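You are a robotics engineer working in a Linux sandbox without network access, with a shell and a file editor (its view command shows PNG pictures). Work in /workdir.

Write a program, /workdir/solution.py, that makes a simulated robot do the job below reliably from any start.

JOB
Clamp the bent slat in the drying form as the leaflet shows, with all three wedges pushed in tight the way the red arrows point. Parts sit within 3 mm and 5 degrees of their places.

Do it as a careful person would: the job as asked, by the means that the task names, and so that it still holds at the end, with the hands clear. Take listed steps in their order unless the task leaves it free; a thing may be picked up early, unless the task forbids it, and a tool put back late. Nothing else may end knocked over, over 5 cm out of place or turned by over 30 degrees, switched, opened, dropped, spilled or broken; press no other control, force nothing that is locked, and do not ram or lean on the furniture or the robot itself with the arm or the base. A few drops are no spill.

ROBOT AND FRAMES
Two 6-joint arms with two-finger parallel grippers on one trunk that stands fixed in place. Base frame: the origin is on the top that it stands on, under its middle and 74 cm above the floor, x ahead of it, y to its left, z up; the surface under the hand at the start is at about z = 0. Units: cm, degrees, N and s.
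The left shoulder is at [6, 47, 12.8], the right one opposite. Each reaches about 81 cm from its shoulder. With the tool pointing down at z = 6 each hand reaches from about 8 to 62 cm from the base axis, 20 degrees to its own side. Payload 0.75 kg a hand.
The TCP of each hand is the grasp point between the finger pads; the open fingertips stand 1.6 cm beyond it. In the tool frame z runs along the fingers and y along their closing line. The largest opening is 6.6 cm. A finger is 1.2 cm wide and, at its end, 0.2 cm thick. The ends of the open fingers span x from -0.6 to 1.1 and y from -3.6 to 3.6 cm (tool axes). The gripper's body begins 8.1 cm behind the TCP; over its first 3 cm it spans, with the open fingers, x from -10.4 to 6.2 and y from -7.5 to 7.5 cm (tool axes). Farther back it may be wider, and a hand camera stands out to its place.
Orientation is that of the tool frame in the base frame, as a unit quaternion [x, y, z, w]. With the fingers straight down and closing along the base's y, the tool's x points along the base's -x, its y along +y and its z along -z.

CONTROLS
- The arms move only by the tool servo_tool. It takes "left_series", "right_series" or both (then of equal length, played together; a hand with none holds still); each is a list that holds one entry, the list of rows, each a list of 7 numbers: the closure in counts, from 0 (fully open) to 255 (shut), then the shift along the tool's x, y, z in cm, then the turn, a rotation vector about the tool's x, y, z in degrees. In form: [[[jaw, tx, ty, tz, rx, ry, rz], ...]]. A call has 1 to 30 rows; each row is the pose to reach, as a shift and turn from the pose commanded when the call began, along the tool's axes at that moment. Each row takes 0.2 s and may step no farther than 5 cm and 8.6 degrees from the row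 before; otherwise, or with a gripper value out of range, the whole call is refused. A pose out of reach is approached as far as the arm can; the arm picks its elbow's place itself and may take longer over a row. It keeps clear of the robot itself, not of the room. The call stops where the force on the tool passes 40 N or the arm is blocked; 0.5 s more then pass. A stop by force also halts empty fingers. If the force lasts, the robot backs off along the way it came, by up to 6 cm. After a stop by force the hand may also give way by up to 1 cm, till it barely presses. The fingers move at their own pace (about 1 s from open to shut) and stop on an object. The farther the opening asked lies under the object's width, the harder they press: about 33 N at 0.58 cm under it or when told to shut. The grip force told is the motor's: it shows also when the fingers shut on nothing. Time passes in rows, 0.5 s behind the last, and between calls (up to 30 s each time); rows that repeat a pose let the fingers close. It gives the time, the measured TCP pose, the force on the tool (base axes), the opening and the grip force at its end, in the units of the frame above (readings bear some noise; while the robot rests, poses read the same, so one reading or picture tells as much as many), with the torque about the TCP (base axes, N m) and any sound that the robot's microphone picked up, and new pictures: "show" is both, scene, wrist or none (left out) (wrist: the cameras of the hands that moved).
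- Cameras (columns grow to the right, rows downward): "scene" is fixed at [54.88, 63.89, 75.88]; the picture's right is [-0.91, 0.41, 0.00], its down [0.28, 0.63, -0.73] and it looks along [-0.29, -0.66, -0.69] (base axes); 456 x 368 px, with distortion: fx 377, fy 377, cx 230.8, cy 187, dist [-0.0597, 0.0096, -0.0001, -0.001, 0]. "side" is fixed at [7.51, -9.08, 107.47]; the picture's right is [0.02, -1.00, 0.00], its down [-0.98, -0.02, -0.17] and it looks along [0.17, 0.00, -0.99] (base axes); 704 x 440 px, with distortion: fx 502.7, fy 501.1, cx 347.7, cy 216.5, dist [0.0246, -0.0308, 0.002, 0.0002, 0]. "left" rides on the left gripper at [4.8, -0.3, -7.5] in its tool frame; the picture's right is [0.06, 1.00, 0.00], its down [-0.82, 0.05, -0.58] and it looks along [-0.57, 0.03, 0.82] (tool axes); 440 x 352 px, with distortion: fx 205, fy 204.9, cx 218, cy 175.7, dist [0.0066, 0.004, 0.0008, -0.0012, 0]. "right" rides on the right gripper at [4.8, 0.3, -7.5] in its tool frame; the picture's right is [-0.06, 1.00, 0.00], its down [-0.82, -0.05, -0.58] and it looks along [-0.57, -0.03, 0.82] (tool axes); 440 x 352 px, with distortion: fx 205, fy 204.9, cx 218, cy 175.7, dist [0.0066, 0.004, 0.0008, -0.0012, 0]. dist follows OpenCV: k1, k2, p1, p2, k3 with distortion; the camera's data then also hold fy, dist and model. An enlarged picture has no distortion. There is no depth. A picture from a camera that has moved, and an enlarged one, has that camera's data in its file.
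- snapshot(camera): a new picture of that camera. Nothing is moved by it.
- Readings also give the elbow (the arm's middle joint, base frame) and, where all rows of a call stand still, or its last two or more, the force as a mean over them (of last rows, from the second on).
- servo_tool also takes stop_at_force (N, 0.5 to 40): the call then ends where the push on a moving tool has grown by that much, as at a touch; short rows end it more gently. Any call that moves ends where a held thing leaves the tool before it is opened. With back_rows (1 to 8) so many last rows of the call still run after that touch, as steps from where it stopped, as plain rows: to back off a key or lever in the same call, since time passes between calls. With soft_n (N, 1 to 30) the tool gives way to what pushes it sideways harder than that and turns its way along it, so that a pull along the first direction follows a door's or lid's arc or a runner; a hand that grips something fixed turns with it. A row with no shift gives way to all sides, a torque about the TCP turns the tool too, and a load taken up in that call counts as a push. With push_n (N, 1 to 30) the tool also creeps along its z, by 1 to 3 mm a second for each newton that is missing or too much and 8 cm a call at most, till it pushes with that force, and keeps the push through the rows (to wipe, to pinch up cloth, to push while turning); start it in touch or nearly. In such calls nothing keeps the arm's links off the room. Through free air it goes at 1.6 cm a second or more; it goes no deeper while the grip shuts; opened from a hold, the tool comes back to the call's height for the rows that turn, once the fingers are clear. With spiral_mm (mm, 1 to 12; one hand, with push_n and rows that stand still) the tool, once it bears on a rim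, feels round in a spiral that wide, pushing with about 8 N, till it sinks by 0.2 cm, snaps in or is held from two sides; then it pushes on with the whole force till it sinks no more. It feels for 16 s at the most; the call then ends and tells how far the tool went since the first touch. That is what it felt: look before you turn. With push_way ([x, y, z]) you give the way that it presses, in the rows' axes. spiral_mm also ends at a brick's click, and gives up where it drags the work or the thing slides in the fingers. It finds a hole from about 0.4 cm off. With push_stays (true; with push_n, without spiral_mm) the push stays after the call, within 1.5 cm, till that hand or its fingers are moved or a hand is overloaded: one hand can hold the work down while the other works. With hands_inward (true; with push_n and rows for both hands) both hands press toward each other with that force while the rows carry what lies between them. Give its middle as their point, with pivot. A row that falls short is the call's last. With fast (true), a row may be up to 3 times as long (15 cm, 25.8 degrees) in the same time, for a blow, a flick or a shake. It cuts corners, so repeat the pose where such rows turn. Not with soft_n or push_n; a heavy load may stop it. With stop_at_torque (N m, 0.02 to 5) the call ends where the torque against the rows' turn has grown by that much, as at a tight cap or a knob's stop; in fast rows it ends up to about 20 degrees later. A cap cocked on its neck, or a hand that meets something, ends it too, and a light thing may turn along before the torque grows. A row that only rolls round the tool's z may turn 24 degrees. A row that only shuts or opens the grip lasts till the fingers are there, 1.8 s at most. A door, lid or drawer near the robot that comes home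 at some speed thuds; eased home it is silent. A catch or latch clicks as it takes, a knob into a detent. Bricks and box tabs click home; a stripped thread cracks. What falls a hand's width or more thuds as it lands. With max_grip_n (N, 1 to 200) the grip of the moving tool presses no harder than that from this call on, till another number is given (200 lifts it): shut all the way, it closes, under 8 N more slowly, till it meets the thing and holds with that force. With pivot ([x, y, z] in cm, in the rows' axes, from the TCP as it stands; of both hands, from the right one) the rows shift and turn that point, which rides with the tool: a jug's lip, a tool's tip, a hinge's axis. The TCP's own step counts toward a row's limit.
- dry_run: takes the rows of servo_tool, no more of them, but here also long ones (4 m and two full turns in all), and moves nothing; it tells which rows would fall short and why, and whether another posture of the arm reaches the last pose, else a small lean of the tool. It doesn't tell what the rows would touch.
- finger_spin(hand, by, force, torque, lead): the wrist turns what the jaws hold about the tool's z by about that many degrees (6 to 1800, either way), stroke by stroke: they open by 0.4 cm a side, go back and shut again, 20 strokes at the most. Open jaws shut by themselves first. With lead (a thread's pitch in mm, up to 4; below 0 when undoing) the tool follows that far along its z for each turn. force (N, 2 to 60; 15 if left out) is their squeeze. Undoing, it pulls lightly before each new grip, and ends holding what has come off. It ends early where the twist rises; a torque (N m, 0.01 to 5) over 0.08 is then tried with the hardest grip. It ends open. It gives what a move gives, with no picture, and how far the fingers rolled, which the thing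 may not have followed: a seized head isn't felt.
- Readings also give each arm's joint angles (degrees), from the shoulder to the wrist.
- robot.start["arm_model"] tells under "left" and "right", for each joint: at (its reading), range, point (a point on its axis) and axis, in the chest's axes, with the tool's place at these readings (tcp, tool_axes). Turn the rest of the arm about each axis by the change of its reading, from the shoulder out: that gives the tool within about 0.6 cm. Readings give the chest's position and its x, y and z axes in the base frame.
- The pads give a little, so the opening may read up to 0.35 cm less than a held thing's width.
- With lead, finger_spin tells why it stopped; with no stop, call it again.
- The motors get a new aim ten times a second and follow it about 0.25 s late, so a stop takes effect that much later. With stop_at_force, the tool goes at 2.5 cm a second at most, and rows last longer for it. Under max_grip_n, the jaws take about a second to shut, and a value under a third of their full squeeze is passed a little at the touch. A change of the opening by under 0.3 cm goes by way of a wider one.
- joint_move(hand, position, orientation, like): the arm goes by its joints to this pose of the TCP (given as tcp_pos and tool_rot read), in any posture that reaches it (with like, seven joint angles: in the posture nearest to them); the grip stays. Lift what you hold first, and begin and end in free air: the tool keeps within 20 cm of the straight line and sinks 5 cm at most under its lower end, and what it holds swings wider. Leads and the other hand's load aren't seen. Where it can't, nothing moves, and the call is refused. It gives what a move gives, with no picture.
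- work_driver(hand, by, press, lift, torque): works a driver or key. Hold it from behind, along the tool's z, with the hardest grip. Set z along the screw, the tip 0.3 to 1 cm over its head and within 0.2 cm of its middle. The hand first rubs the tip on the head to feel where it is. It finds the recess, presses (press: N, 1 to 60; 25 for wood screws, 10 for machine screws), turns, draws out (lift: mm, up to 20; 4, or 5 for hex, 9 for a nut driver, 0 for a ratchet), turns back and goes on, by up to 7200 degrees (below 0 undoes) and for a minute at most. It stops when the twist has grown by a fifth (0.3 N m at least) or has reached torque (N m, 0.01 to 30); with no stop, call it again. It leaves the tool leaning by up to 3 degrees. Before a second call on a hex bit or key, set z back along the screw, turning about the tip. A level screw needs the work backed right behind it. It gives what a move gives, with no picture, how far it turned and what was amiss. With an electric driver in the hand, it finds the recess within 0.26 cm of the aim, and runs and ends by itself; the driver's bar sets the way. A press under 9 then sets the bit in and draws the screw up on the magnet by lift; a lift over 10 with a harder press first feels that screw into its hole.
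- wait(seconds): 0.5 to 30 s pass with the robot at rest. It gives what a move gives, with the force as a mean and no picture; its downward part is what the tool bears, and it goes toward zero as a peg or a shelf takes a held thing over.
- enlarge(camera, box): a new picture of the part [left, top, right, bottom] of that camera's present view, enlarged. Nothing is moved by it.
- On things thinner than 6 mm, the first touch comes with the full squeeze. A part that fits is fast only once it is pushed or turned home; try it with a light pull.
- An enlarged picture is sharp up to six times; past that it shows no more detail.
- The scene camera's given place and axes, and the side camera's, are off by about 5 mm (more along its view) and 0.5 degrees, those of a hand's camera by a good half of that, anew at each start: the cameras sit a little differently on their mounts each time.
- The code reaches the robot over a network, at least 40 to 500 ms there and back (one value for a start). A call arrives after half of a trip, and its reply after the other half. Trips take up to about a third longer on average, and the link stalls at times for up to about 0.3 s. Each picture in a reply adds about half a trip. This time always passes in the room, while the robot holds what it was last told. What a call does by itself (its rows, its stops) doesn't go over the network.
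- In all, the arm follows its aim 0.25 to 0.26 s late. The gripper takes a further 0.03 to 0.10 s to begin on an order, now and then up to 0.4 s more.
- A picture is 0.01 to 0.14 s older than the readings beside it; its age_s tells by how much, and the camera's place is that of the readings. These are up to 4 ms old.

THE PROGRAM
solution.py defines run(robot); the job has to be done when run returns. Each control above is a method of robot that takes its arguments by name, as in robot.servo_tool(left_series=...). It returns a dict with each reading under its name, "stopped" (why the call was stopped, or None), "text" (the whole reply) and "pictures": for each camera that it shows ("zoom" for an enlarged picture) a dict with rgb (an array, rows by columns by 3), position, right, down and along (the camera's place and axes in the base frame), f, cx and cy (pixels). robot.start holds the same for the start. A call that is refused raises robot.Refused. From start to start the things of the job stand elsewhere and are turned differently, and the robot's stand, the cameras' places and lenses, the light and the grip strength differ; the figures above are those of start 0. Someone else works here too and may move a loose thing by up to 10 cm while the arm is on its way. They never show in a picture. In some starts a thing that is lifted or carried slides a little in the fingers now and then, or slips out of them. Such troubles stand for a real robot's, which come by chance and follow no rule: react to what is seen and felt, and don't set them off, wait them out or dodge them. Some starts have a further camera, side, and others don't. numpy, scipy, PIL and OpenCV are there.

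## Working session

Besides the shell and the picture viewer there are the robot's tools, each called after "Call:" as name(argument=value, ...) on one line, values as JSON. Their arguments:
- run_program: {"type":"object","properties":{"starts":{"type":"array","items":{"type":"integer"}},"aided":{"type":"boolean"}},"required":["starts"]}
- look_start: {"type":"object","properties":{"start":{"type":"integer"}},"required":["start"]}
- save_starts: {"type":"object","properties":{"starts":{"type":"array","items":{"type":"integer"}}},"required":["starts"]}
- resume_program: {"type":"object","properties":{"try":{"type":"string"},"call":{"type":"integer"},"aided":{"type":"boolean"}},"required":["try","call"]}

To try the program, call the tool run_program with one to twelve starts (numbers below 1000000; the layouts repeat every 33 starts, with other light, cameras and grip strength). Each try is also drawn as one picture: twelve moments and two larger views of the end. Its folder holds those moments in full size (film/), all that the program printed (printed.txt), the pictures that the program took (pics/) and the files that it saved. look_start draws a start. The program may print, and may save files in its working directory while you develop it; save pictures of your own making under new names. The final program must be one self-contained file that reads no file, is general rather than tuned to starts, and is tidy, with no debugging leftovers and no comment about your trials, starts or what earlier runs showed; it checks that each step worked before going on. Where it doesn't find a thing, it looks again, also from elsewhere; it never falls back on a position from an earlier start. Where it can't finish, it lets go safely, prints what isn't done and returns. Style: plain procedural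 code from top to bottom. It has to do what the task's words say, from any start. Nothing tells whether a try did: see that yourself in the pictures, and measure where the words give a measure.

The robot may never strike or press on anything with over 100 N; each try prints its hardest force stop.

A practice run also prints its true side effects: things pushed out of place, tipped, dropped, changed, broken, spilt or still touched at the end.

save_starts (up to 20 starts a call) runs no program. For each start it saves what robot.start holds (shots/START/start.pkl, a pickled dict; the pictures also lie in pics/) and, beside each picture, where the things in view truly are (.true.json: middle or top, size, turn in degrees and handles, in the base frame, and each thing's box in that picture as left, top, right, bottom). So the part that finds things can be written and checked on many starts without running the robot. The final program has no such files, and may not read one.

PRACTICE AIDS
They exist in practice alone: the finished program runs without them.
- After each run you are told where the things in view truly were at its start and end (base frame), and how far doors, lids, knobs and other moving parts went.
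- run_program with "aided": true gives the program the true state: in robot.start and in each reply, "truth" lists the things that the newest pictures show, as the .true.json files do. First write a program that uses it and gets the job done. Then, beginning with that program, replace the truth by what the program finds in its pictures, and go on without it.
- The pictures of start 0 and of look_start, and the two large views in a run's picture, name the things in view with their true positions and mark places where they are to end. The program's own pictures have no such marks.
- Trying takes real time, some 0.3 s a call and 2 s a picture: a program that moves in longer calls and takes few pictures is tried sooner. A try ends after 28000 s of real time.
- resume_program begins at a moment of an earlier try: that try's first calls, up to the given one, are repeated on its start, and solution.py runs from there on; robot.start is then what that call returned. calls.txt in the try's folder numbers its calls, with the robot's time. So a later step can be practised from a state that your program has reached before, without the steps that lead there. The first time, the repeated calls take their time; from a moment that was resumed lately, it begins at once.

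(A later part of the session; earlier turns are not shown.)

View /workdir/v/a.png

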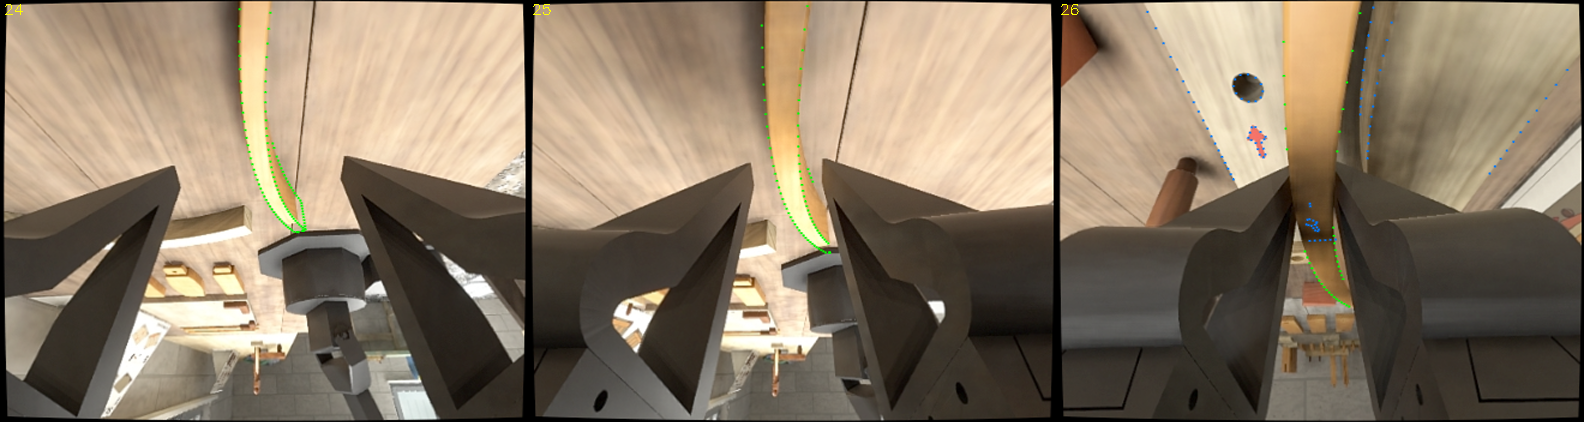

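```bash
cd /workdir && wc -l src/*.py && ls dev runs | head -100
```

```text
   285 src/10_geometry.py
   355 src/20_arm.py
   254 src/30_views.py
   320 src/40_finding.py
   210 src/50_planning.py
   323 src/60_handling.py
   276 src/90_run.py
  2023 total
dev:
acc.pkl
adv.py
base0.py
blk.py
build.sh
cal1.pkl
cal1.py
cal2.pkl
cal2.py
cal3.py
crop.py
det.py
det2.py
dims.py
dims2.py
dims3.py
dryfit.py
dryfit2.py
dryrows.pkl
fing.py
fits.py
fitted.pkl
fitted2.pkl
flat.py
flip.py
fr.py
gmm.py
gmm2.py
hand.py
hook.py
inhand.py
inhand2.py
lag.pkl
lag.py
lag2.py
lag3.py
lay.py
leafm.py
m.py
mont.py
noise.py
noise2.py
noise3.py
o.sh
off.py
resume.py
s.sh
sends.py
sol.py
stats.py
stats2.py
t_close.py
t_dry.py
t_flat.py
t_force.py
t_job.py
t_leaf.py
t_peek.py
t_pin.py
t_replay.py
t_survey.py
tmp.py
tri.py
vis0.py

runs:
001_start0
003_start0
004_start0
004_start8
005_start0
006_start0
007_start0
008_start1
008_start10
008_start11
008_start16
008_start2
008_start3
008_start4
008_start5
008_start6
008_start7
008_start8
008_start9
009_start8
010_start7
011_start7
012_start7
013_start7
014_start7
014_start8
014_start9
015_start6
015_start7
016_start6
017_start7
018_start6
019_start6
```

```bash
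cd /workdir && cat src/10_geometry.py src/20_arm.py
```

```text
"""Clamps the bent slat in the drying form, in the leaflet's order: slat, curved block, three dogs, three wedges.

The hand cameras find the form, which also serves to calibrate both arms, and then the loose parts. Each part is
measured before it is gripped, again in the hand, and once more in its place. Poses are 4 x 4 matrices in the true
base frame; units are cm, degrees and N.
"""
import itertools

import cv2
import numpy as np
from numpy.linalg import inv, norm
from scipy.ndimage import gaussian_filter1d
from scipy.spatial.transform import Rotation


class Trouble(Exception):
    """A step can't be finished; the text says what is amiss."""


# ---------------------------------------------------------------- poses

def rot_x(angle):
    c, s = np.cos(np.radians(angle)), np.sin(np.radians(angle))
    return np.array([[1, 0, 0], [0, c, -s], [0, s, c]])


def rot_y(angle):
    c, s = np.cos(np.radians(angle)), np.sin(np.radians(angle))
    return np.array([[c, 0, s], [0, 1, 0], [-s, 0, c]])


def rot_z(angle):
    c, s = np.cos(np.radians(angle)), np.sin(np.radians(angle))
    return np.array([[c, -s, 0], [s, c, 0], [0, 0, 1]])


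def rot_vec(vector):
    return cv2.Rodrigues(np.radians(np.array(vector, float)))[0]


def pose(rotation=np.eye(3), position=(0, 0, 0)):
    matrix = np.eye(4)
    matrix[:3, :3], matrix[:3, 3] = rotation, position
    return matrix


def shift(*vector):
    return pose(position=np.ravel(vector))


def twist(six):
    return pose(rot_vec(six[3:6]), six[:3])


def untwist(matrix):
    return np.r_[matrix[:3, 3], Rotation.from_matrix(matrix[:3, :3]).as_rotvec(degrees=True)]


def apply(matrix, points):
    return np.asarray(points, float) @ matrix[:3, :3].T + matrix[:3, 3]


def unit(vectors):
    return vectors / (norm(vectors, axis=-1, keepdims=True) + 1e-12)


def bearing(vector):
    return np.degrees(np.arctan2(vector[1], vector[0]))


def wrap(angle):
    return (angle + 180) % 360 - 180


def pointing_down(yaw, tilt=0.0):
    """Tool axes with the camera looking towards yaw; a positive tilt makes it look more steeply down."""
    return rot_z(yaw) @ rot_y(180 + tilt)


# ---------------------------------------------------------------- shapes
# A solid is an upright prism: (outline counter-clockwise, bottom, top).
# A row of edges is: point, direction, and the normals of the two faces that meet there.
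# A row of skin is: point, normal, area.

BOARD_TOP = 2.75
ARC_CENTRE = 30.6
ARC_HALF_ANGLE = 27.05
SLAT_RADII, SLAT_HEIGHT, SLAT_CROWN = (30.0, 31.2), 4.9, 1.22
BLOCK_RADII, BLOCK_HEIGHT = (31.2, 33.2), 3.0
STATIONS = (17.9, 0.0, -17.9)
HOLES = np.array([[-3.81, 11.41], [-5.66, 0.25], [-3.98, -10.93]])
DOG_RADIUS, DOG_LENGTH, PIN_LENGTH = 1.2, 7.6, 2.0
DOG_PROFILE = [(0, 0), (0.57, 0), (0.79, 0.28), (0.79, PIN_LENGTH), (DOG_RADIUS, PIN_LENGTH), (DOG_RADIUS, 7.2),
               (0.88, DOG_LENGTH), (0, DOG_LENGTH)]
WEDGE_OUTLINE, WEDGE_HEIGHT = np.array([[-3.2, -1.2], [3.2, -0.56], [3.2, 0.56], [-3.2, 1.2]]), 4.2
SHEET_HALF_WIDTH, SHEET_LENGTH, SHEET_LEAN, LEAFLET_DEPTH = 21.0, 29.7, 27.0, 19.3


def rectangle(x0, x1, y0, y1):
    return np.array([[x0, y0], [x1, y0], [x1, y1], [x0, y1]], float)


def circle(centre, radius, corners=12):
    angles = np.linspace(0, 2 * np.pi, corners, endpoint=False)
    return np.array(centre) + radius * np.c_[np.cos(angles), np.sin(angles)]


def arc(centre_x, radius, half_angle, pieces=18):
    angles = np.radians(np.linspace(-half_angle, half_angle, pieces + 1))
    return np.c_[centre_x - radius * np.cos(angles), -radius * np.sin(angles)]


def station_frame(angle, radius, height=0.0):
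    """A frame on the form's arc, with x along the red arrows and y away from the former."""
    return shift(ARC_CENTRE, 0, height) @ pose(rot_z(90 - angle)) @ shift(0, radius, 0)


def prism_edges(outline, bottom, top, spacing=0.5):
    """Edges of a prism; with no bottom, those of a mark drawn at the height top."""
    sides = np.roll(outline, -1, 0) - outline
    along = np.c_[unit(sides), np.zeros(len(sides))]
    out = along @ rot_z(90)
    rows = []
    for k, side in enumerate(sides):
        count = max(1, round(norm(side) / spacing))
        for point in outline[k] + np.outer((np.arange(count) + 0.5) / count, side):
            rows.append([*point, top, *along[k], 0, 0, 1, *(out[k] if bottom is not None else (0, 0, -1))])
            if bottom is not None:
                rows.append([*point, bottom, *along[k], 0, 0, -1, *out[k]])
        if bottom is not None and along[k] @ along[k - 1] < 0.9:
            for z in np.arange(bottom + spacing / 2, top, spacing):
                rows.append([*outline[k], z, 0, 0, 1, *out[k - 1], *out[k]])
    return np.array(rows)


def face_skin(corners, spacing):
    """Skin of a four-sided face whose corners run counter-clockwise as seen from outside."""
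    a, b, c, d = np.array(corners, float)
    wide, high = max(1, round(norm(b - a + c - d) / 2 / spacing)), max(1, round(norm(d - a) / spacing))
    area = np.cross(c - a, d - b) / 2
    return [[*((a + (b - a) * u) * (1 - v) + (d + (c - d) * u) * v), *unit(area), norm(area) / wide / high]
            for u in (np.arange(wide) + 0.5) / wide for v in (np.arange(high) + 0.5) / high]


def prism_shape(outline, height, spacing, edge_spacing):
    """A loose part that is a prism; its outline pairs off from both ends into four-sided pieces."""
    low = np.c_[outline, np.full(len(outline), -height / 2)]
    high = low * [1, 1, -1]
    skin = []
    for k in range(len(outline)):
        skin += face_skin([low[k - 1], low[k], high[k], high[k - 1]], spacing)
    for k in range(len(outline) // 2 - 1):
        skin += face_skin(high[[k, k + 1, -k - 2, -k - 1]], spacing)
        skin += face_skin(low[[-k - 1, -k - 2, k + 1, k]], spacing)
    return {"solids": [(outline, -height / 2, height / 2)], "skin": np.array(skin),
            "edges": prism_edges(outline, -height / 2, height / 2, edge_spacing)}


def band_outline(radii, share):
    inner, outer = (arc(np.mean(radii), radius, share * ARC_HALF_ANGLE, round(18 * share)) for radius in radii)
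    return np.r_[outer, inner[::-1]]


def band_shape(radii, height, crown):
    """The slat or the block, whose top falls by crown to its ends; x runs from its middle to the arc's centre.

    The ends count several times over, as they alone tell where it is along its own curve.
    """
    shape = prism_shape(band_outline(radii, 1), height, 1.3, 0.5)
    edges = shape["edges"] = np.repeat(shape["edges"], np.where(abs(shape["edges"][:, 3]) > 0.8, 4, 1), axis=0)
    fall = crown / (np.mean(radii) * np.sin(np.radians(ARC_HALF_ANGLE))) ** 2
    edges[:, 5] -= (edges[:, 2] / height + 0.5) * 2 * fall * edges[:, 1] * edges[:, 4]
    for rows in (edges, shape["skin"]):
        rows[:, 2] -= (rows[:, 2] / height + 0.5) * fall * rows[:, 1] ** 2
    shape["solids"] = [(band_outline(radii, share), -height / 2, height / 2 - crown * share ** 2)
                       for share in ((1, 0.7, 0.35) if crown else (1,))]
    return shape


def dog_shape():
    """The dog, with its origin in its middle and z towards its head."""
    profile = np.array([[r, 0, z - DOG_LENGTH / 2] for r, z in DOG_PROFILE])
    normals = unit(np.diff(profile, axis=0)) @ rot_y(-90)
    edges, skin = [], []
    for k, (a, b) in enumerate(zip(profile, profile[1:])):
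        for angle in range(0, 360, 15):
            here, before, after = rot_z(angle), rot_z(angle - 7.5), rot_z(angle + 7.5)
            if k:
                edges.append(np.r_[here @ a, here[:, 1], here @ normals[k - 1], here @ normals[k]])
            for part in np.arange(0.15, abs(b[2] - a[2]), 0.3) / norm(b - a):
                edges.append(np.r_[here @ (a + (b - a) * part), here @ unit(b - a),
                                   before @ normals[k], after @ normals[k]])
        for angle in range(0, 360, 36):
            here, after = rot_z(angle), rot_z(angle + 36)
            skin += face_skin([here @ a, after @ a, after @ b, here @ b], 0.9)
    shoulder = PIN_LENGTH - DOG_LENGTH / 2
    return {"edges": np.array(edges), "skin": np.array(skin),
            "solids": [(circle((0, 0), DOG_RADIUS - 0.02), shoulder, DOG_LENGTH / 2 - 0.5),
                       (circle((0, 0), 0.78), shoulder, DOG_LENGTH / 2),
                       (circle((0, 0), 0.7, 8), 0.2 - DOG_LENGTH / 2, shoulder)]}


def form_shape():
    """The form, with its origin on the table under the board's middle and x from the holes to the former."""
    solids = [(rectangle(-8.98, 8.98, -18, 18), 0, BOARD_TOP),
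              (np.r_[arc(ARC_CENTRE - 0.03, 30.0, 26.98), [[8.23, -13.61], [8.23, 13.61]]], BOARD_TOP, 6.0)]
    for side in (1, -1):
        stop = np.c_[rectangle(*sorted((0, side * 1.5)), 28.65, 33.2), np.zeros(4)]
        solids.append((apply(station_frame(side * 27.58, 0), stop)[:, :2], BOARD_TOP, 4.8))
    marks = [circle(hole, 0.805) for hole in HOLES]
    marks += [circle(screw, 0.41, 6) for screw in itertools.product((7.57, -7.57), (16.615, -16.615))]
    arrow = [[-4.79, 0.2], [-4.79, -0.2], [-3.21, -0.2], [-3.21, -0.69], [-2.02, 0], [-3.21, 0.69], [-3.21, 0.2]]
    marks += [apply(station_frame(angle, 36.66), np.c_[arrow, np.zeros(7)])[:, :2] for angle in STATIONS]
    edges = [prism_edges(*solid, 0.6) for solid in solids] + [prism_edges(mark, None, BOARD_TOP) for mark in marks]
    return {"solids": solids, "edges": np.vstack(edges)}


def leaflet_shape():
    """The leaflet's easel, with its origin in the middle of the front foot, x to the back, y up and z along it."""
    up = rot_z(-SHEET_LEAN)[:, 1]
    facing = rot_z(-SHEET_LEAN) @ [-1, 0, 0]
    skin = []
    for inset, weight in ((0.75, 1), (-0.75, -1)):
        spots = [(inset, z) for z in np.linspace(-19, 19, 14)]
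        spots += [(rise, side * (SHEET_HALF_WIDTH - inset)) for rise in range(2, 24, 3) for side in (1, -1)]
        skin += [[*(up * rise + [0, 0, z]), *facing, weight] for rise, z in spots]
    outline = np.array([[0, 0], [LEAFLET_DEPTH, 0], up[:2] * SHEET_LENGTH])
    return {"solids": [(outline, -SHEET_HALF_WIDTH, SHEET_HALF_WIDTH)], "skin": np.array(skin)}


SHAPES = {
    "form": form_shape(),
    "leaflet": leaflet_shape(),
    "slat": band_shape(SLAT_RADII, SLAT_HEIGHT, SLAT_CROWN),
    "block": band_shape(BLOCK_RADII, BLOCK_HEIGHT, 0),
    "dog": dog_shape(),
    "wedge": prism_shape(WEDGE_OUTLINE, WEDGE_HEIGHT, 0.9, 0.3),
    "stand": prism_shape(rectangle(-8.5, 8.5, -1.8, 1.8), 2.6, 1.3, 0.5),
}


def cross_2d(a, b):
    return a[..., 0] * b[..., 1] - a[..., 1] * b[..., 0]


def first_hit(thing, origin, rays):
    """How far along each ray, in lengths of that ray, the thing is met."""
    local = inv(thing["pose"])
    origin, all_rays = apply(local, origin), rays @ local[:3, :3].T + 1e-9
    nearest = np.full(len(rays), np.inf)
    for outline, bottom, top in SHAPES[thing["kind"]]["solids"]:
        box = (np.array([[*outline.min(0), bottom], [*outline.max(0), top]]) - origin)[:, None] / all_rays
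        near = np.maximum(box.min(0).max(1), 0) < box.max(0).min(1)
        if not near.any():
            continue
        rays = all_rays[near]
        sides, corners = np.roll(outline, -1, 0) - outline, outline - origin[:2]
        across = cross_2d(rays[:, None], sides) + 1e-12
        far, along = cross_2d(corners, sides) / across, cross_2d(corners, rays[:, None]) / across
        crossing, z = (along >= 0) & (along < 1), origin[2] + far * rays[:, 2:]
        hit = np.where(crossing & (far > 0) & (z > bottom) & (z < top), far, np.inf).min(1)
        for level in (bottom, top):
            reach = (level - origin[2]) / rays[:, 2]
            inside = (crossing & (far > reach[:, None])).sum(1) % 2 == 1
            hit = np.where(inside & (reach > 0), np.minimum(hit, reach), hit)
        nearest[near] = np.minimum(nearest[near], hit)
    return nearest


def distance_to(thing, points, within=7.0):
    """Signed distance of points from a thing, told up to about the distance within."""
    points = apply(inv(thing["pose"]), points)
    nearest = np.full(len(points), within)
    for outline, bottom, top in SHAPES[thing["kind"]]["solids"]:
        near = ((points > np.r_[outline.min(0), bottom] - within) & (points < np.r_[outline.max(0), top] + within)).all(1)
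        if near.any():
            sides, offsets = np.roll(outline, -1, 0) - outline, points[near, None, :2] - outline
            along = np.clip((offsets * sides).sum(2) / (sides * sides).sum(1), 0, 1)
            flat = norm(offsets - along[..., None] * sides, axis=2).min(1)
            spans = (offsets[..., 1] >= 0) != (offsets[..., 1] >= sides[:, 1])
            inside = (spans & (cross_2d(sides, offsets) * sides[:, 1] > 0)).sum(1) % 2 == 1
            flat, high = np.where(inside, -flat, flat), np.maximum(bottom - points[near, 2], points[near, 2] - top)
            gap = np.hypot(np.maximum(flat, 0), np.maximum(high, 0)) + np.minimum(np.maximum(flat, high), 0)
            nearest[near] = np.minimum(nearest[near], gap)
    return nearest


# ---------------------------------------------------------------- the arms and their calibration
# Joints: heading, shoulder, elbow, forearm roll, wrist pitch, tool spin.
# The calibration holds the form's x, y, z and yaw, then for each arm six joint offsets and its camera's mount error.

SHOULDER = {"left": np.array([6, 47, 12.8]), "right": np.array([6, -47, 12.8])}
UPPER_ARM, FOREARM, HAND_LENGTH, ELBOW_BEND = 30.6, 30.0, 20.0, 11.25
JOINT_LOW, JOINT_HIGH = np.array([-150, -98, 31, -110, 18, -166]), np.array([150, 67, 168, 110, 121, 166])
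OFFSETS = {"left": slice(4, 10), "right": slice(16, 22)}
MOUNT = {"left": slice(10, 16), "right": slice(22, 28)}
CALIBRATION_SPREAD = np.array([20, 20, 0.15, 30] + 2 * [1.0, 0.5, 0.5, 2.5, 2.5, 2.5, 0.2, 0.2, 0.4, 0.25, 0.25, 0.25])
OTHER = {"left": "right", "right": "left"}
FULL_OPENING = 6.6
FINGERTIP = np.array([0.37, 0, 1.53])
CAMERA = np.array([4.8, 0, -7.5])

WORLD = {}


def elbow_of(hand, joints):
    return SHOULDER[hand] + rot_z(joints[0]) @ rot_y(joints[1] + ELBOW_BEND)[:, 2] * UPPER_ARM


def forward(hand, joints):
    forearm = rot_z(joints[0]) @ rot_y(joints[1] + joints[2])
    axes = forearm @ rot_z(joints[3]) @ rot_y(joints[4]) @ rot_z(joints[5])
    return pose(axes, elbow_of(hand, joints) + forearm[:, 2] * FOREARM + axes[:, 2] * HAND_LENGTH)


def inverse(hand, tool):
    """Joint angles for a tool pose; out of reach, the elbow comes out straight."""
    wrist = tool[:3, 3] - HAND_LENGTH * tool[:3, 2] - SHOULDER[hand]
    out, far = np.hypot(*wrist[:2]), norm(wrist)
    upper = np.arctan2(out, wrist[2]) - np.arccos(min(1, (UPPER_ARM ** 2 + far ** 2 - FOREARM ** 2) / (2 * UPPER_ARM * far)))
    fore = np.degrees(np.arctan2(out - UPPER_ARM * np.sin(upper), wrist[2] - UPPER_ARM * np.cos(upper)))
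    upper, heading = np.degrees(upper) - ELBOW_BEND, bearing(wrist)
    rest = (rot_z(heading) @ rot_y(fore)).T @ tool[:3, :3]
    return np.array([heading, upper, fore - upper, bearing(rest[:, 2]), np.degrees(np.arccos(np.clip(rest[2, 2], -1, 1))),
                     bearing([-rest[2, 0], rest[2, 1]])])


def joint_margin(hand, tool):
    """Degrees left to the nearest joint limit; below zero where the pose is out of reach."""
    joints = inverse(hand, tool) - WORLD["calibration"][OFFSETS[hand]]
    return min((joints - JOINT_LOW).min(), (JOINT_HIGH - joints).min())


def correction(hand, joints, calibration):
    """Turns a pose as read at these joint angles into the true one."""
    return forward(hand, joints + calibration[OFFSETS[hand]]) @ inv(forward(hand, joints))


def read_pose(hand, reply):
    return pose(Rotation.from_quat(reply[hand + "_tool_rot"]).as_matrix(), reply[hand + "_tcp_pos"])


def tool_pose(hand):
    read = read_pose(hand, WORLD["reply"])
    return correction(hand, inverse(hand, read), WORLD["calibration"]) @ read


def opening(hand):
    return WORLD["reply"][hand + "_grip_width"]


def form_pose(calibration=None):
    calibration = WORLD["calibration"] if calibration is None else calibration
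    return pose(rot_z(calibration[3]), calibration[:3])


def obstacles(skip=()):
    """The form and all things known, but for those held or named."""
    skip = [*skip, *WORLD["held"].values()]
    things = [{"kind": "form", "pose": form_pose()}] if WORLD["form_found"] else []
    return things + [thing for thing in WORLD["things"] if not any(thing is other for other in skip)]


# ---------------------------------------------------------------- clearance

def finger_section(z, width):
    """Least and greatest x, then inner and outer y, of a finger at a height z of the tool frame."""
    back = min(FINGERTIP[2] - z, 5.0)
    return -0.12 - 0.5 * back, 0.86 + 0.3 * back, width / 2 + 0.07 * back, width / 2 + 0.15 + 0.47 * back


def finger_points(width):
    points = []
    for z in (FINGERTIP[2], 1.0, 0.4, -0.3, -1.2, -2.3, -3.5, -5.2):
        x0, x1, inner, outer = finger_section(z, width)
        points += [[x, side * y, z] for x in np.linspace(x0, x1, 3 if z > 0 else 4)
                   for y in (inner, outer) for side in (1, -1)]
    return np.array(points)


BODY_BALLS = np.array(
    [[x, y, z, 1.2] for x in (-2.4, -0.5, 1.4) for y in np.linspace(-6.5, 6.5, 8) for z in (-8.3, -10.3)]
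    + [[x, y, z, 1.3] for x, z in ((-9.3, -9.3), (-7, -10.5), (-7.5, -12.5), (-5, -11.5)) for y in (-1.3, 1.3)]
    + [[5, 0, -8.3, 1.4], [3.5, 0, -8.6, 1.0]] + [[0, 0, z, 4.0] for z in (-14, -17, -20)])
HAND_CORE = np.array([[-0.5, 0, -1], [0.3, 4, -5.6], [0.3, -4, -5.6], [-2.2, 0, -9.7], [-5.7, 0, -13]])


def arm_balls(hand, tool, width):
    """The fingers, hand and forearm as rows of centre and radius."""
    elbow, wrist = elbow_of(hand, inverse(hand, tool)), apply(tool, [0, 0, -HAND_LENGTH])
    fingers = apply(tool, finger_points(width))
    return np.r_[np.c_[fingers, np.zeros(len(fingers))], np.c_[apply(tool, BODY_BALLS[:, :3]), BODY_BALLS[:, 3]],
                 np.c_[np.linspace(elbow, wrist, 6)[:-1], np.full(5, 4.0)]]


def room_distance(points):
    """Distance from the table, the wall behind the leaflet, the arms' feet and the trunk."""
    gaps = [points[:, 2] - WORLD["calibration"][2], WORLD["wall"] - points[:, 0]]
    posts = [(0, 0, 5.8, 9.0), (-2, 0, 4.5, 80.0)]
    posts += [(6, y, radius, top) for y in (47, -47) for radius, top in ((10.3, 2.0), (6.8, 16.0))]
    for x, y, radius, top in posts:
        gaps.append(np.maximum(np.hypot(points[:, 0] - x, points[:, 1] - y) - radius, points[:, 2] - top))
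    return np.min(gaps, axis=0)


def balls_clearance(balls, things):
    gaps = np.min([room_distance(balls[:, :3])] + [distance_to(thing, balls[:, :3]) for thing in things], axis=0)
    return (gaps - balls[:, 3]).min()


def arms_apart(hand, tool, other_tool):
    """Gap between the two arms, with each hand taken as a few large balls."""
    spots = np.array([[0, 0, -2, 4], [0, 4, -7, 4.5], [0, -4, -7, 4.5], [-7, 0, -11, 4.5], [2, 0, -9, 4.5], [0, 0, -15, 4.5]])
    both = []
    for side, placed in ((hand, tool), (OTHER[hand], other_tool)):
        forearm = np.linspace(elbow_of(side, inverse(side, placed)), apply(placed, [0, 0, -HAND_LENGTH]), 6)
        both.append(np.r_[np.c_[apply(placed, spots[:, :3]), spots[:, 3]], np.c_[forearm, np.full(6, 4.5)]])
    return (norm(both[0][:, None, :3] - both[1][:, :3], axis=2) - both[0][:, 3:] - both[1][:, 3]).min()


def clearance(hand, tool, width):
    """Least gap around the arm, and what it holds, at a pose on its way."""
    balls = arm_balls(hand, tool, width)
    held = WORLD["held"].get(hand)
    if held:
        points = apply(tool @ held["in_hand"], SHAPES[held["kind"]]["edges"][::3, :3])
        balls = np.r_[balls, np.c_[points, np.zeros(len(points))]]
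    return min(balls_clearance(balls, obstacles()), arms_apart(hand, tool, tool_pose(OTHER[hand])))


# ---------------------------------------------------------------- motion

def sag_and_play(hand, joints):
    """How far each joint's command must lie off it to bear the arm's weight, and how much farther to overcome friction."""
    upper, fore = np.sin(np.radians([joints[1] + ELBOW_BEND, joints[1] + joints[2]]))
    load = 0.008 * (3 * UPPER_ARM * upper + 2 * FOREARM * fore)
    sag = np.array([0, -1.21 * load, -0.5, 0, 0, 0]) + WORLD["arms"][hand]["bias"]
    return sag, np.array([0.12, 0.14 + 0.68 * abs(load), 0.35, 0.1, 0.16, 0.15])


def resting_command(hand):
    """The command that would hold the arm where it is read to be."""
    joints = inverse(hand, read_pose(hand, WORLD["reply"]))
    return forward(hand, joints + sag_and_play(hand, joints)[0])


def limited_rows(start, goals):
    """Goals with poses put in between wherever one row would step too far."""
    rows = []
    for goal in goals:
        step = untwist(inv(start) @ goal)
        count = int(max(norm(step[:3]) / 4.8, norm(step[3:]) / 8.2)) + 1
        rows += [start @ twist(step * (k + 1) / count) for k in range(count)]
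        start = goal
    return rows


def send(hand, goals):
    """Plays commanded poses and keeps track of where the command stands afterwards."""
    arm = WORLD["arms"][hand]
    goals, jaw = limited_rows(arm["command"], goals), int(round(255 * (1 - arm["jaw"] / FULL_OPENING)))
    while goals:
        rows = [untwist(inv(arm["command"]) @ goal) for goal in goals[:30]]
        count = next((k for k, row in enumerate(rows) if norm(row[3:]) > 160), len(rows))
        series = [[[jaw, *map(float, row)] for row in rows[:count]]]
        reply = WORLD["reply"] = WORLD["robot"].servo_tool(**{hand + "_series": series})
        read, played, goals = read_pose(hand, reply), [arm["command"]] + goals[:count], goals[count:]
        arm["command"] = played[-1].copy()
        if reply["stopped"]:
            line = [a @ twist(untwist(inv(a) @ b) * share) for a, b in zip(played, played[1:]) for share in np.linspace(0, 1, 5)]
            arm["command"] = min(line, key=lambda goal: norm(untwist(inv(goal) @ read) * [1, 1, 1, 0.3, 0.3, 0.3]))
            arm["in_step"], goals = False, []
        miss = untwist(inv(arm["command"]) @ read)
        if "out of reach" in reply["text"] or norm(miss[:3]) > 4 or norm(miss[3:]) > 6:
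            arm["command"], arm["in_step"] = resting_command(hand), False
    return reply


def get_in_step(hand):
    """In free air, makes the command known again: rows count from it, and a stop leaves it uncertain."""
    arm = WORLD["arms"][hand]
    if not arm["in_step"]:
        arm["bias"] = np.zeros(6)
        command = resting_command(hand)
        try:
            WORLD["reply"] = WORLD["robot"].joint_move(
                hand=hand, position=command[:3, 3].tolist(), orientation=Rotation.from_matrix(command[:3, :3]).as_quat().tolist(),
                like=list(WORLD["reply"][hand + "_joint angles"]))
            arm["command"], arm["in_step"] = command, True
        except WORLD["robot"].Refused as refusal:
            print("the command stays as estimated:", refusal)


def drive(hand, path, free=True):
    """Moves through true poses, leading each joint by its sag and play; in free air it learns what is left over."""
    arm = WORLD["arms"][hand]
    start = joints = inverse(hand, read_pose(hand, WORLD["reply"]))
    sag, play = sag_and_play(hand, joints)
    lead = np.clip((inverse(hand, arm["command"]) - joints - sag) / play, -1, 1)
    goals = []
    for tool in path:
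        wanted = inverse(hand, tool) - WORLD["calibration"][OFFSETS[hand]]
        lead, joints = np.clip(lead + (wanted - joints) / 0.12, -1, 1), wanted
        sag, play = sag_and_play(hand, joints)
        goals.append(forward(hand, joints + sag + lead * play))
    reply = send(hand, goals)
    if free and arm["in_step"]:
        reached = inverse(hand, read_pose(hand, reply))
        lag = inverse(hand, arm["command"]) - reached - sag
        moved = (abs(lead) == 1) & (abs(reached - start) > 0.15) & (abs(joints - start) < 12)
        change = np.where(moved, 0.7 * (lag - lead * play), np.clip(0, lag - play, lag + play))
        arm["bias"] = np.clip(arm["bias"] + change, -2, 2)
    return reply


def eased(length):
    """Shares of a way for each row, slow at both ends; length is the number of rows at full speed."""
    count = int(1.4 * length) + 2
    t = np.arange(1, count + 1) / count
    return t * t * (3 - 2 * t)


def straight(start, goal, step):
    way = untwist(inv(start) @ goal)
    return [start @ twist(way * share) for share in eased(max(norm(way[:3]) / step, norm(way[3:]) / 6))]


def move(hand, goal, step=2.0, free=True):
    return drive(hand, straight(tool_pose(hand), goal, step), free)


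def feel_down(hand, goal, beyond, step=0.35):
    """Sinks to a pose and beyond it, but no farther than the tool follows; gives how far above the pose it stays."""
    for height in np.arange(-beyond, (tool_pose(hand) - goal)[2, 3] - 0.1, step)[::-1]:
        reply = drive(hand, [shift(0, 0, height) @ goal] * 2, False)
        lag = (tool_pose(hand) - goal)[2, 3] - height
        if reply["stopped"] or lag > (0.5 if reply[hand + "_contact_force"][2] > 4.5 else 1.1):
            break
    return (tool_pose(hand) - goal)[2, 3]


def settle(hand, goal, tolerance=0.1, point=FINGERTIP, tries=6):
    """Corrects in free air till a point of the tool is within tolerance sideways; gives the miss that is left."""
    for attempt in range(tries + 1):
        miss = apply(goal, point) - apply(tool_pose(hand), point)
        size = norm(miss * [1, 1, 0.5])
        if size < tolerance or attempt == tries:
            return size
        drive(hand, [goal])


def set_jaw(hand, width):
    arm = WORLD["arms"][hand]
    arm["jaw"] = float(np.clip(width, 0, FULL_OPENING))
    return send(hand, [arm["command"]] * 3)


def way_state(hand, tool):
    """Wrist centre, yaw (unwound as the tool's spin joint has it) and tilt: the terms in which ways are laid."""
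    level = tool[:3, :3] @ pointing_down(0).T
    yaw = bearing([level[0, 0] + level[1, 1], level[1, 0] - level[0, 1]])
    joints = inverse(hand, tool)
    yaw = joints[0] - joints[5] + wrap(yaw - joints[0] + joints[5])
    tilt = Rotation.from_matrix(pointing_down(yaw).T @ tool[:3, :3]).as_rotvec(degrees=True)
    return np.r_[apply(tool, [0, 0, -HAND_LENGTH]), yaw, tilt[:2]]


def way_pose(state):
    axes = pointing_down(state[3]) @ rot_vec([*state[4:], 0])
    return pose(axes, state[:3] + HAND_LENGTH * axes[:, 2])


def raised(hand, state, height):
    """The state with its wrist at least that high, drawn in towards the shoulder where the reach asks for it."""
    wrist = np.r_[state[:2], max(state[2], height)] - SHOULDER[hand]
    wrist[:2] *= min(1, np.sqrt(max(59.0 ** 2 - wrist[2] ** 2, 1)) / norm(wrist[:2]))
    return np.r_[wrist + SHOULDER[hand], state[3:]]


def way_through(states):
    states = np.array(states)
    steps = np.diff(states, axis=0)
    lengths = np.maximum((norm(steps[:, :3], axis=1) + 0.35 * norm(steps[:, 4:], axis=1)) / 4.2, norm(steps[:, 3:], axis=1) / 7.5)
    marks = np.r_[0, np.cumsum(lengths + 1e-6)]
    return [way_pose(np.array([np.interp(share * marks[-1], marks, column) for column in states.T]))
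            for share in eased(marks[-1])]


def plan_way(hand, goal):
    """The lowest simple way to the goal that keeps clear of everything, or else the clearest."""
    start = tool_pose(hand)
    width = max(opening(hand), WORLD["arms"][hand]["jaw"])
    wanted = min(2.0, clearance(hand, start, width) - 0.2, clearance(hand, goal, width) - 0.2)
    slack = min(0, joint_margin(hand, start), joint_margin(hand, goal)) - 2
    first, last = way_state(hand, start), way_state(hand, goal)
    best = (-np.inf, None)
    for height, radius in itertools.product((0, 31, 34, 37, 41, 46, 52), (None, 36)):
        states = [first, raised(hand, first, height), raised(hand, last, height), last]
        if radius:
            middle = (states[1] + states[2]) / 2
            middle[:2] = SHOULDER[hand][:2] + radius * unit(middle[:2] - SHOULDER[hand][:2])
            states[2:2] = [np.r_[middle[:3], states[1][3:]], np.r_[middle[:3], states[2][3:]]]
        way, gap = way_through(states), np.inf
        for k, tool in enumerate(way):
            near_end = min(norm(tool[:3, 3] - end[:3, 3]) for end in (start, goal))
            gap = min(gap, clearance(hand, tool, width) - min(2.0, wanted + 0.15 * near_end),
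                      (joint_margin(hand, tool) - slack) / 3)
            if gap < best[0]:
                break
        if gap >= 0:
            return way
        best = max(best, (gap, way), key=lambda entry: entry[0])
    if best[0] < -2.0:
        raise Trouble(f"the {hand} arm finds no clear way")
    return best[1]


def travel(hand, goal):
    """Goes to a pose in free air."""
    for _ in range(2):
        get_in_step(hand)
        stopped = drive(hand, plan_way(hand, goal))["stopped"]
        if stopped:
            raise Trouble(f"the {hand} arm was stopped on its way: {stopped}")
        get_in_step(hand)
        miss = untwist(inv(goal) @ tool_pose(hand))
        if norm(miss[:3]) < 1.8 and norm(miss[3:]) < 4:
            return
    WORLD["shunned"].append((hand, goal))
    raise Trouble(f"the {hand} arm doesn't get to where it was sent")


def parking_pose(hand):
    side = np.sign(SHOULDER[hand][1])
    return pose(pointing_down(-20 * side), (30, 42 * side, 28))


def park(hand):
    if norm(tool_pose(hand)[:3, 3] - parking_pose(hand)[:3, 3]) > 3:
        travel(hand, parking_pose(hand))
```

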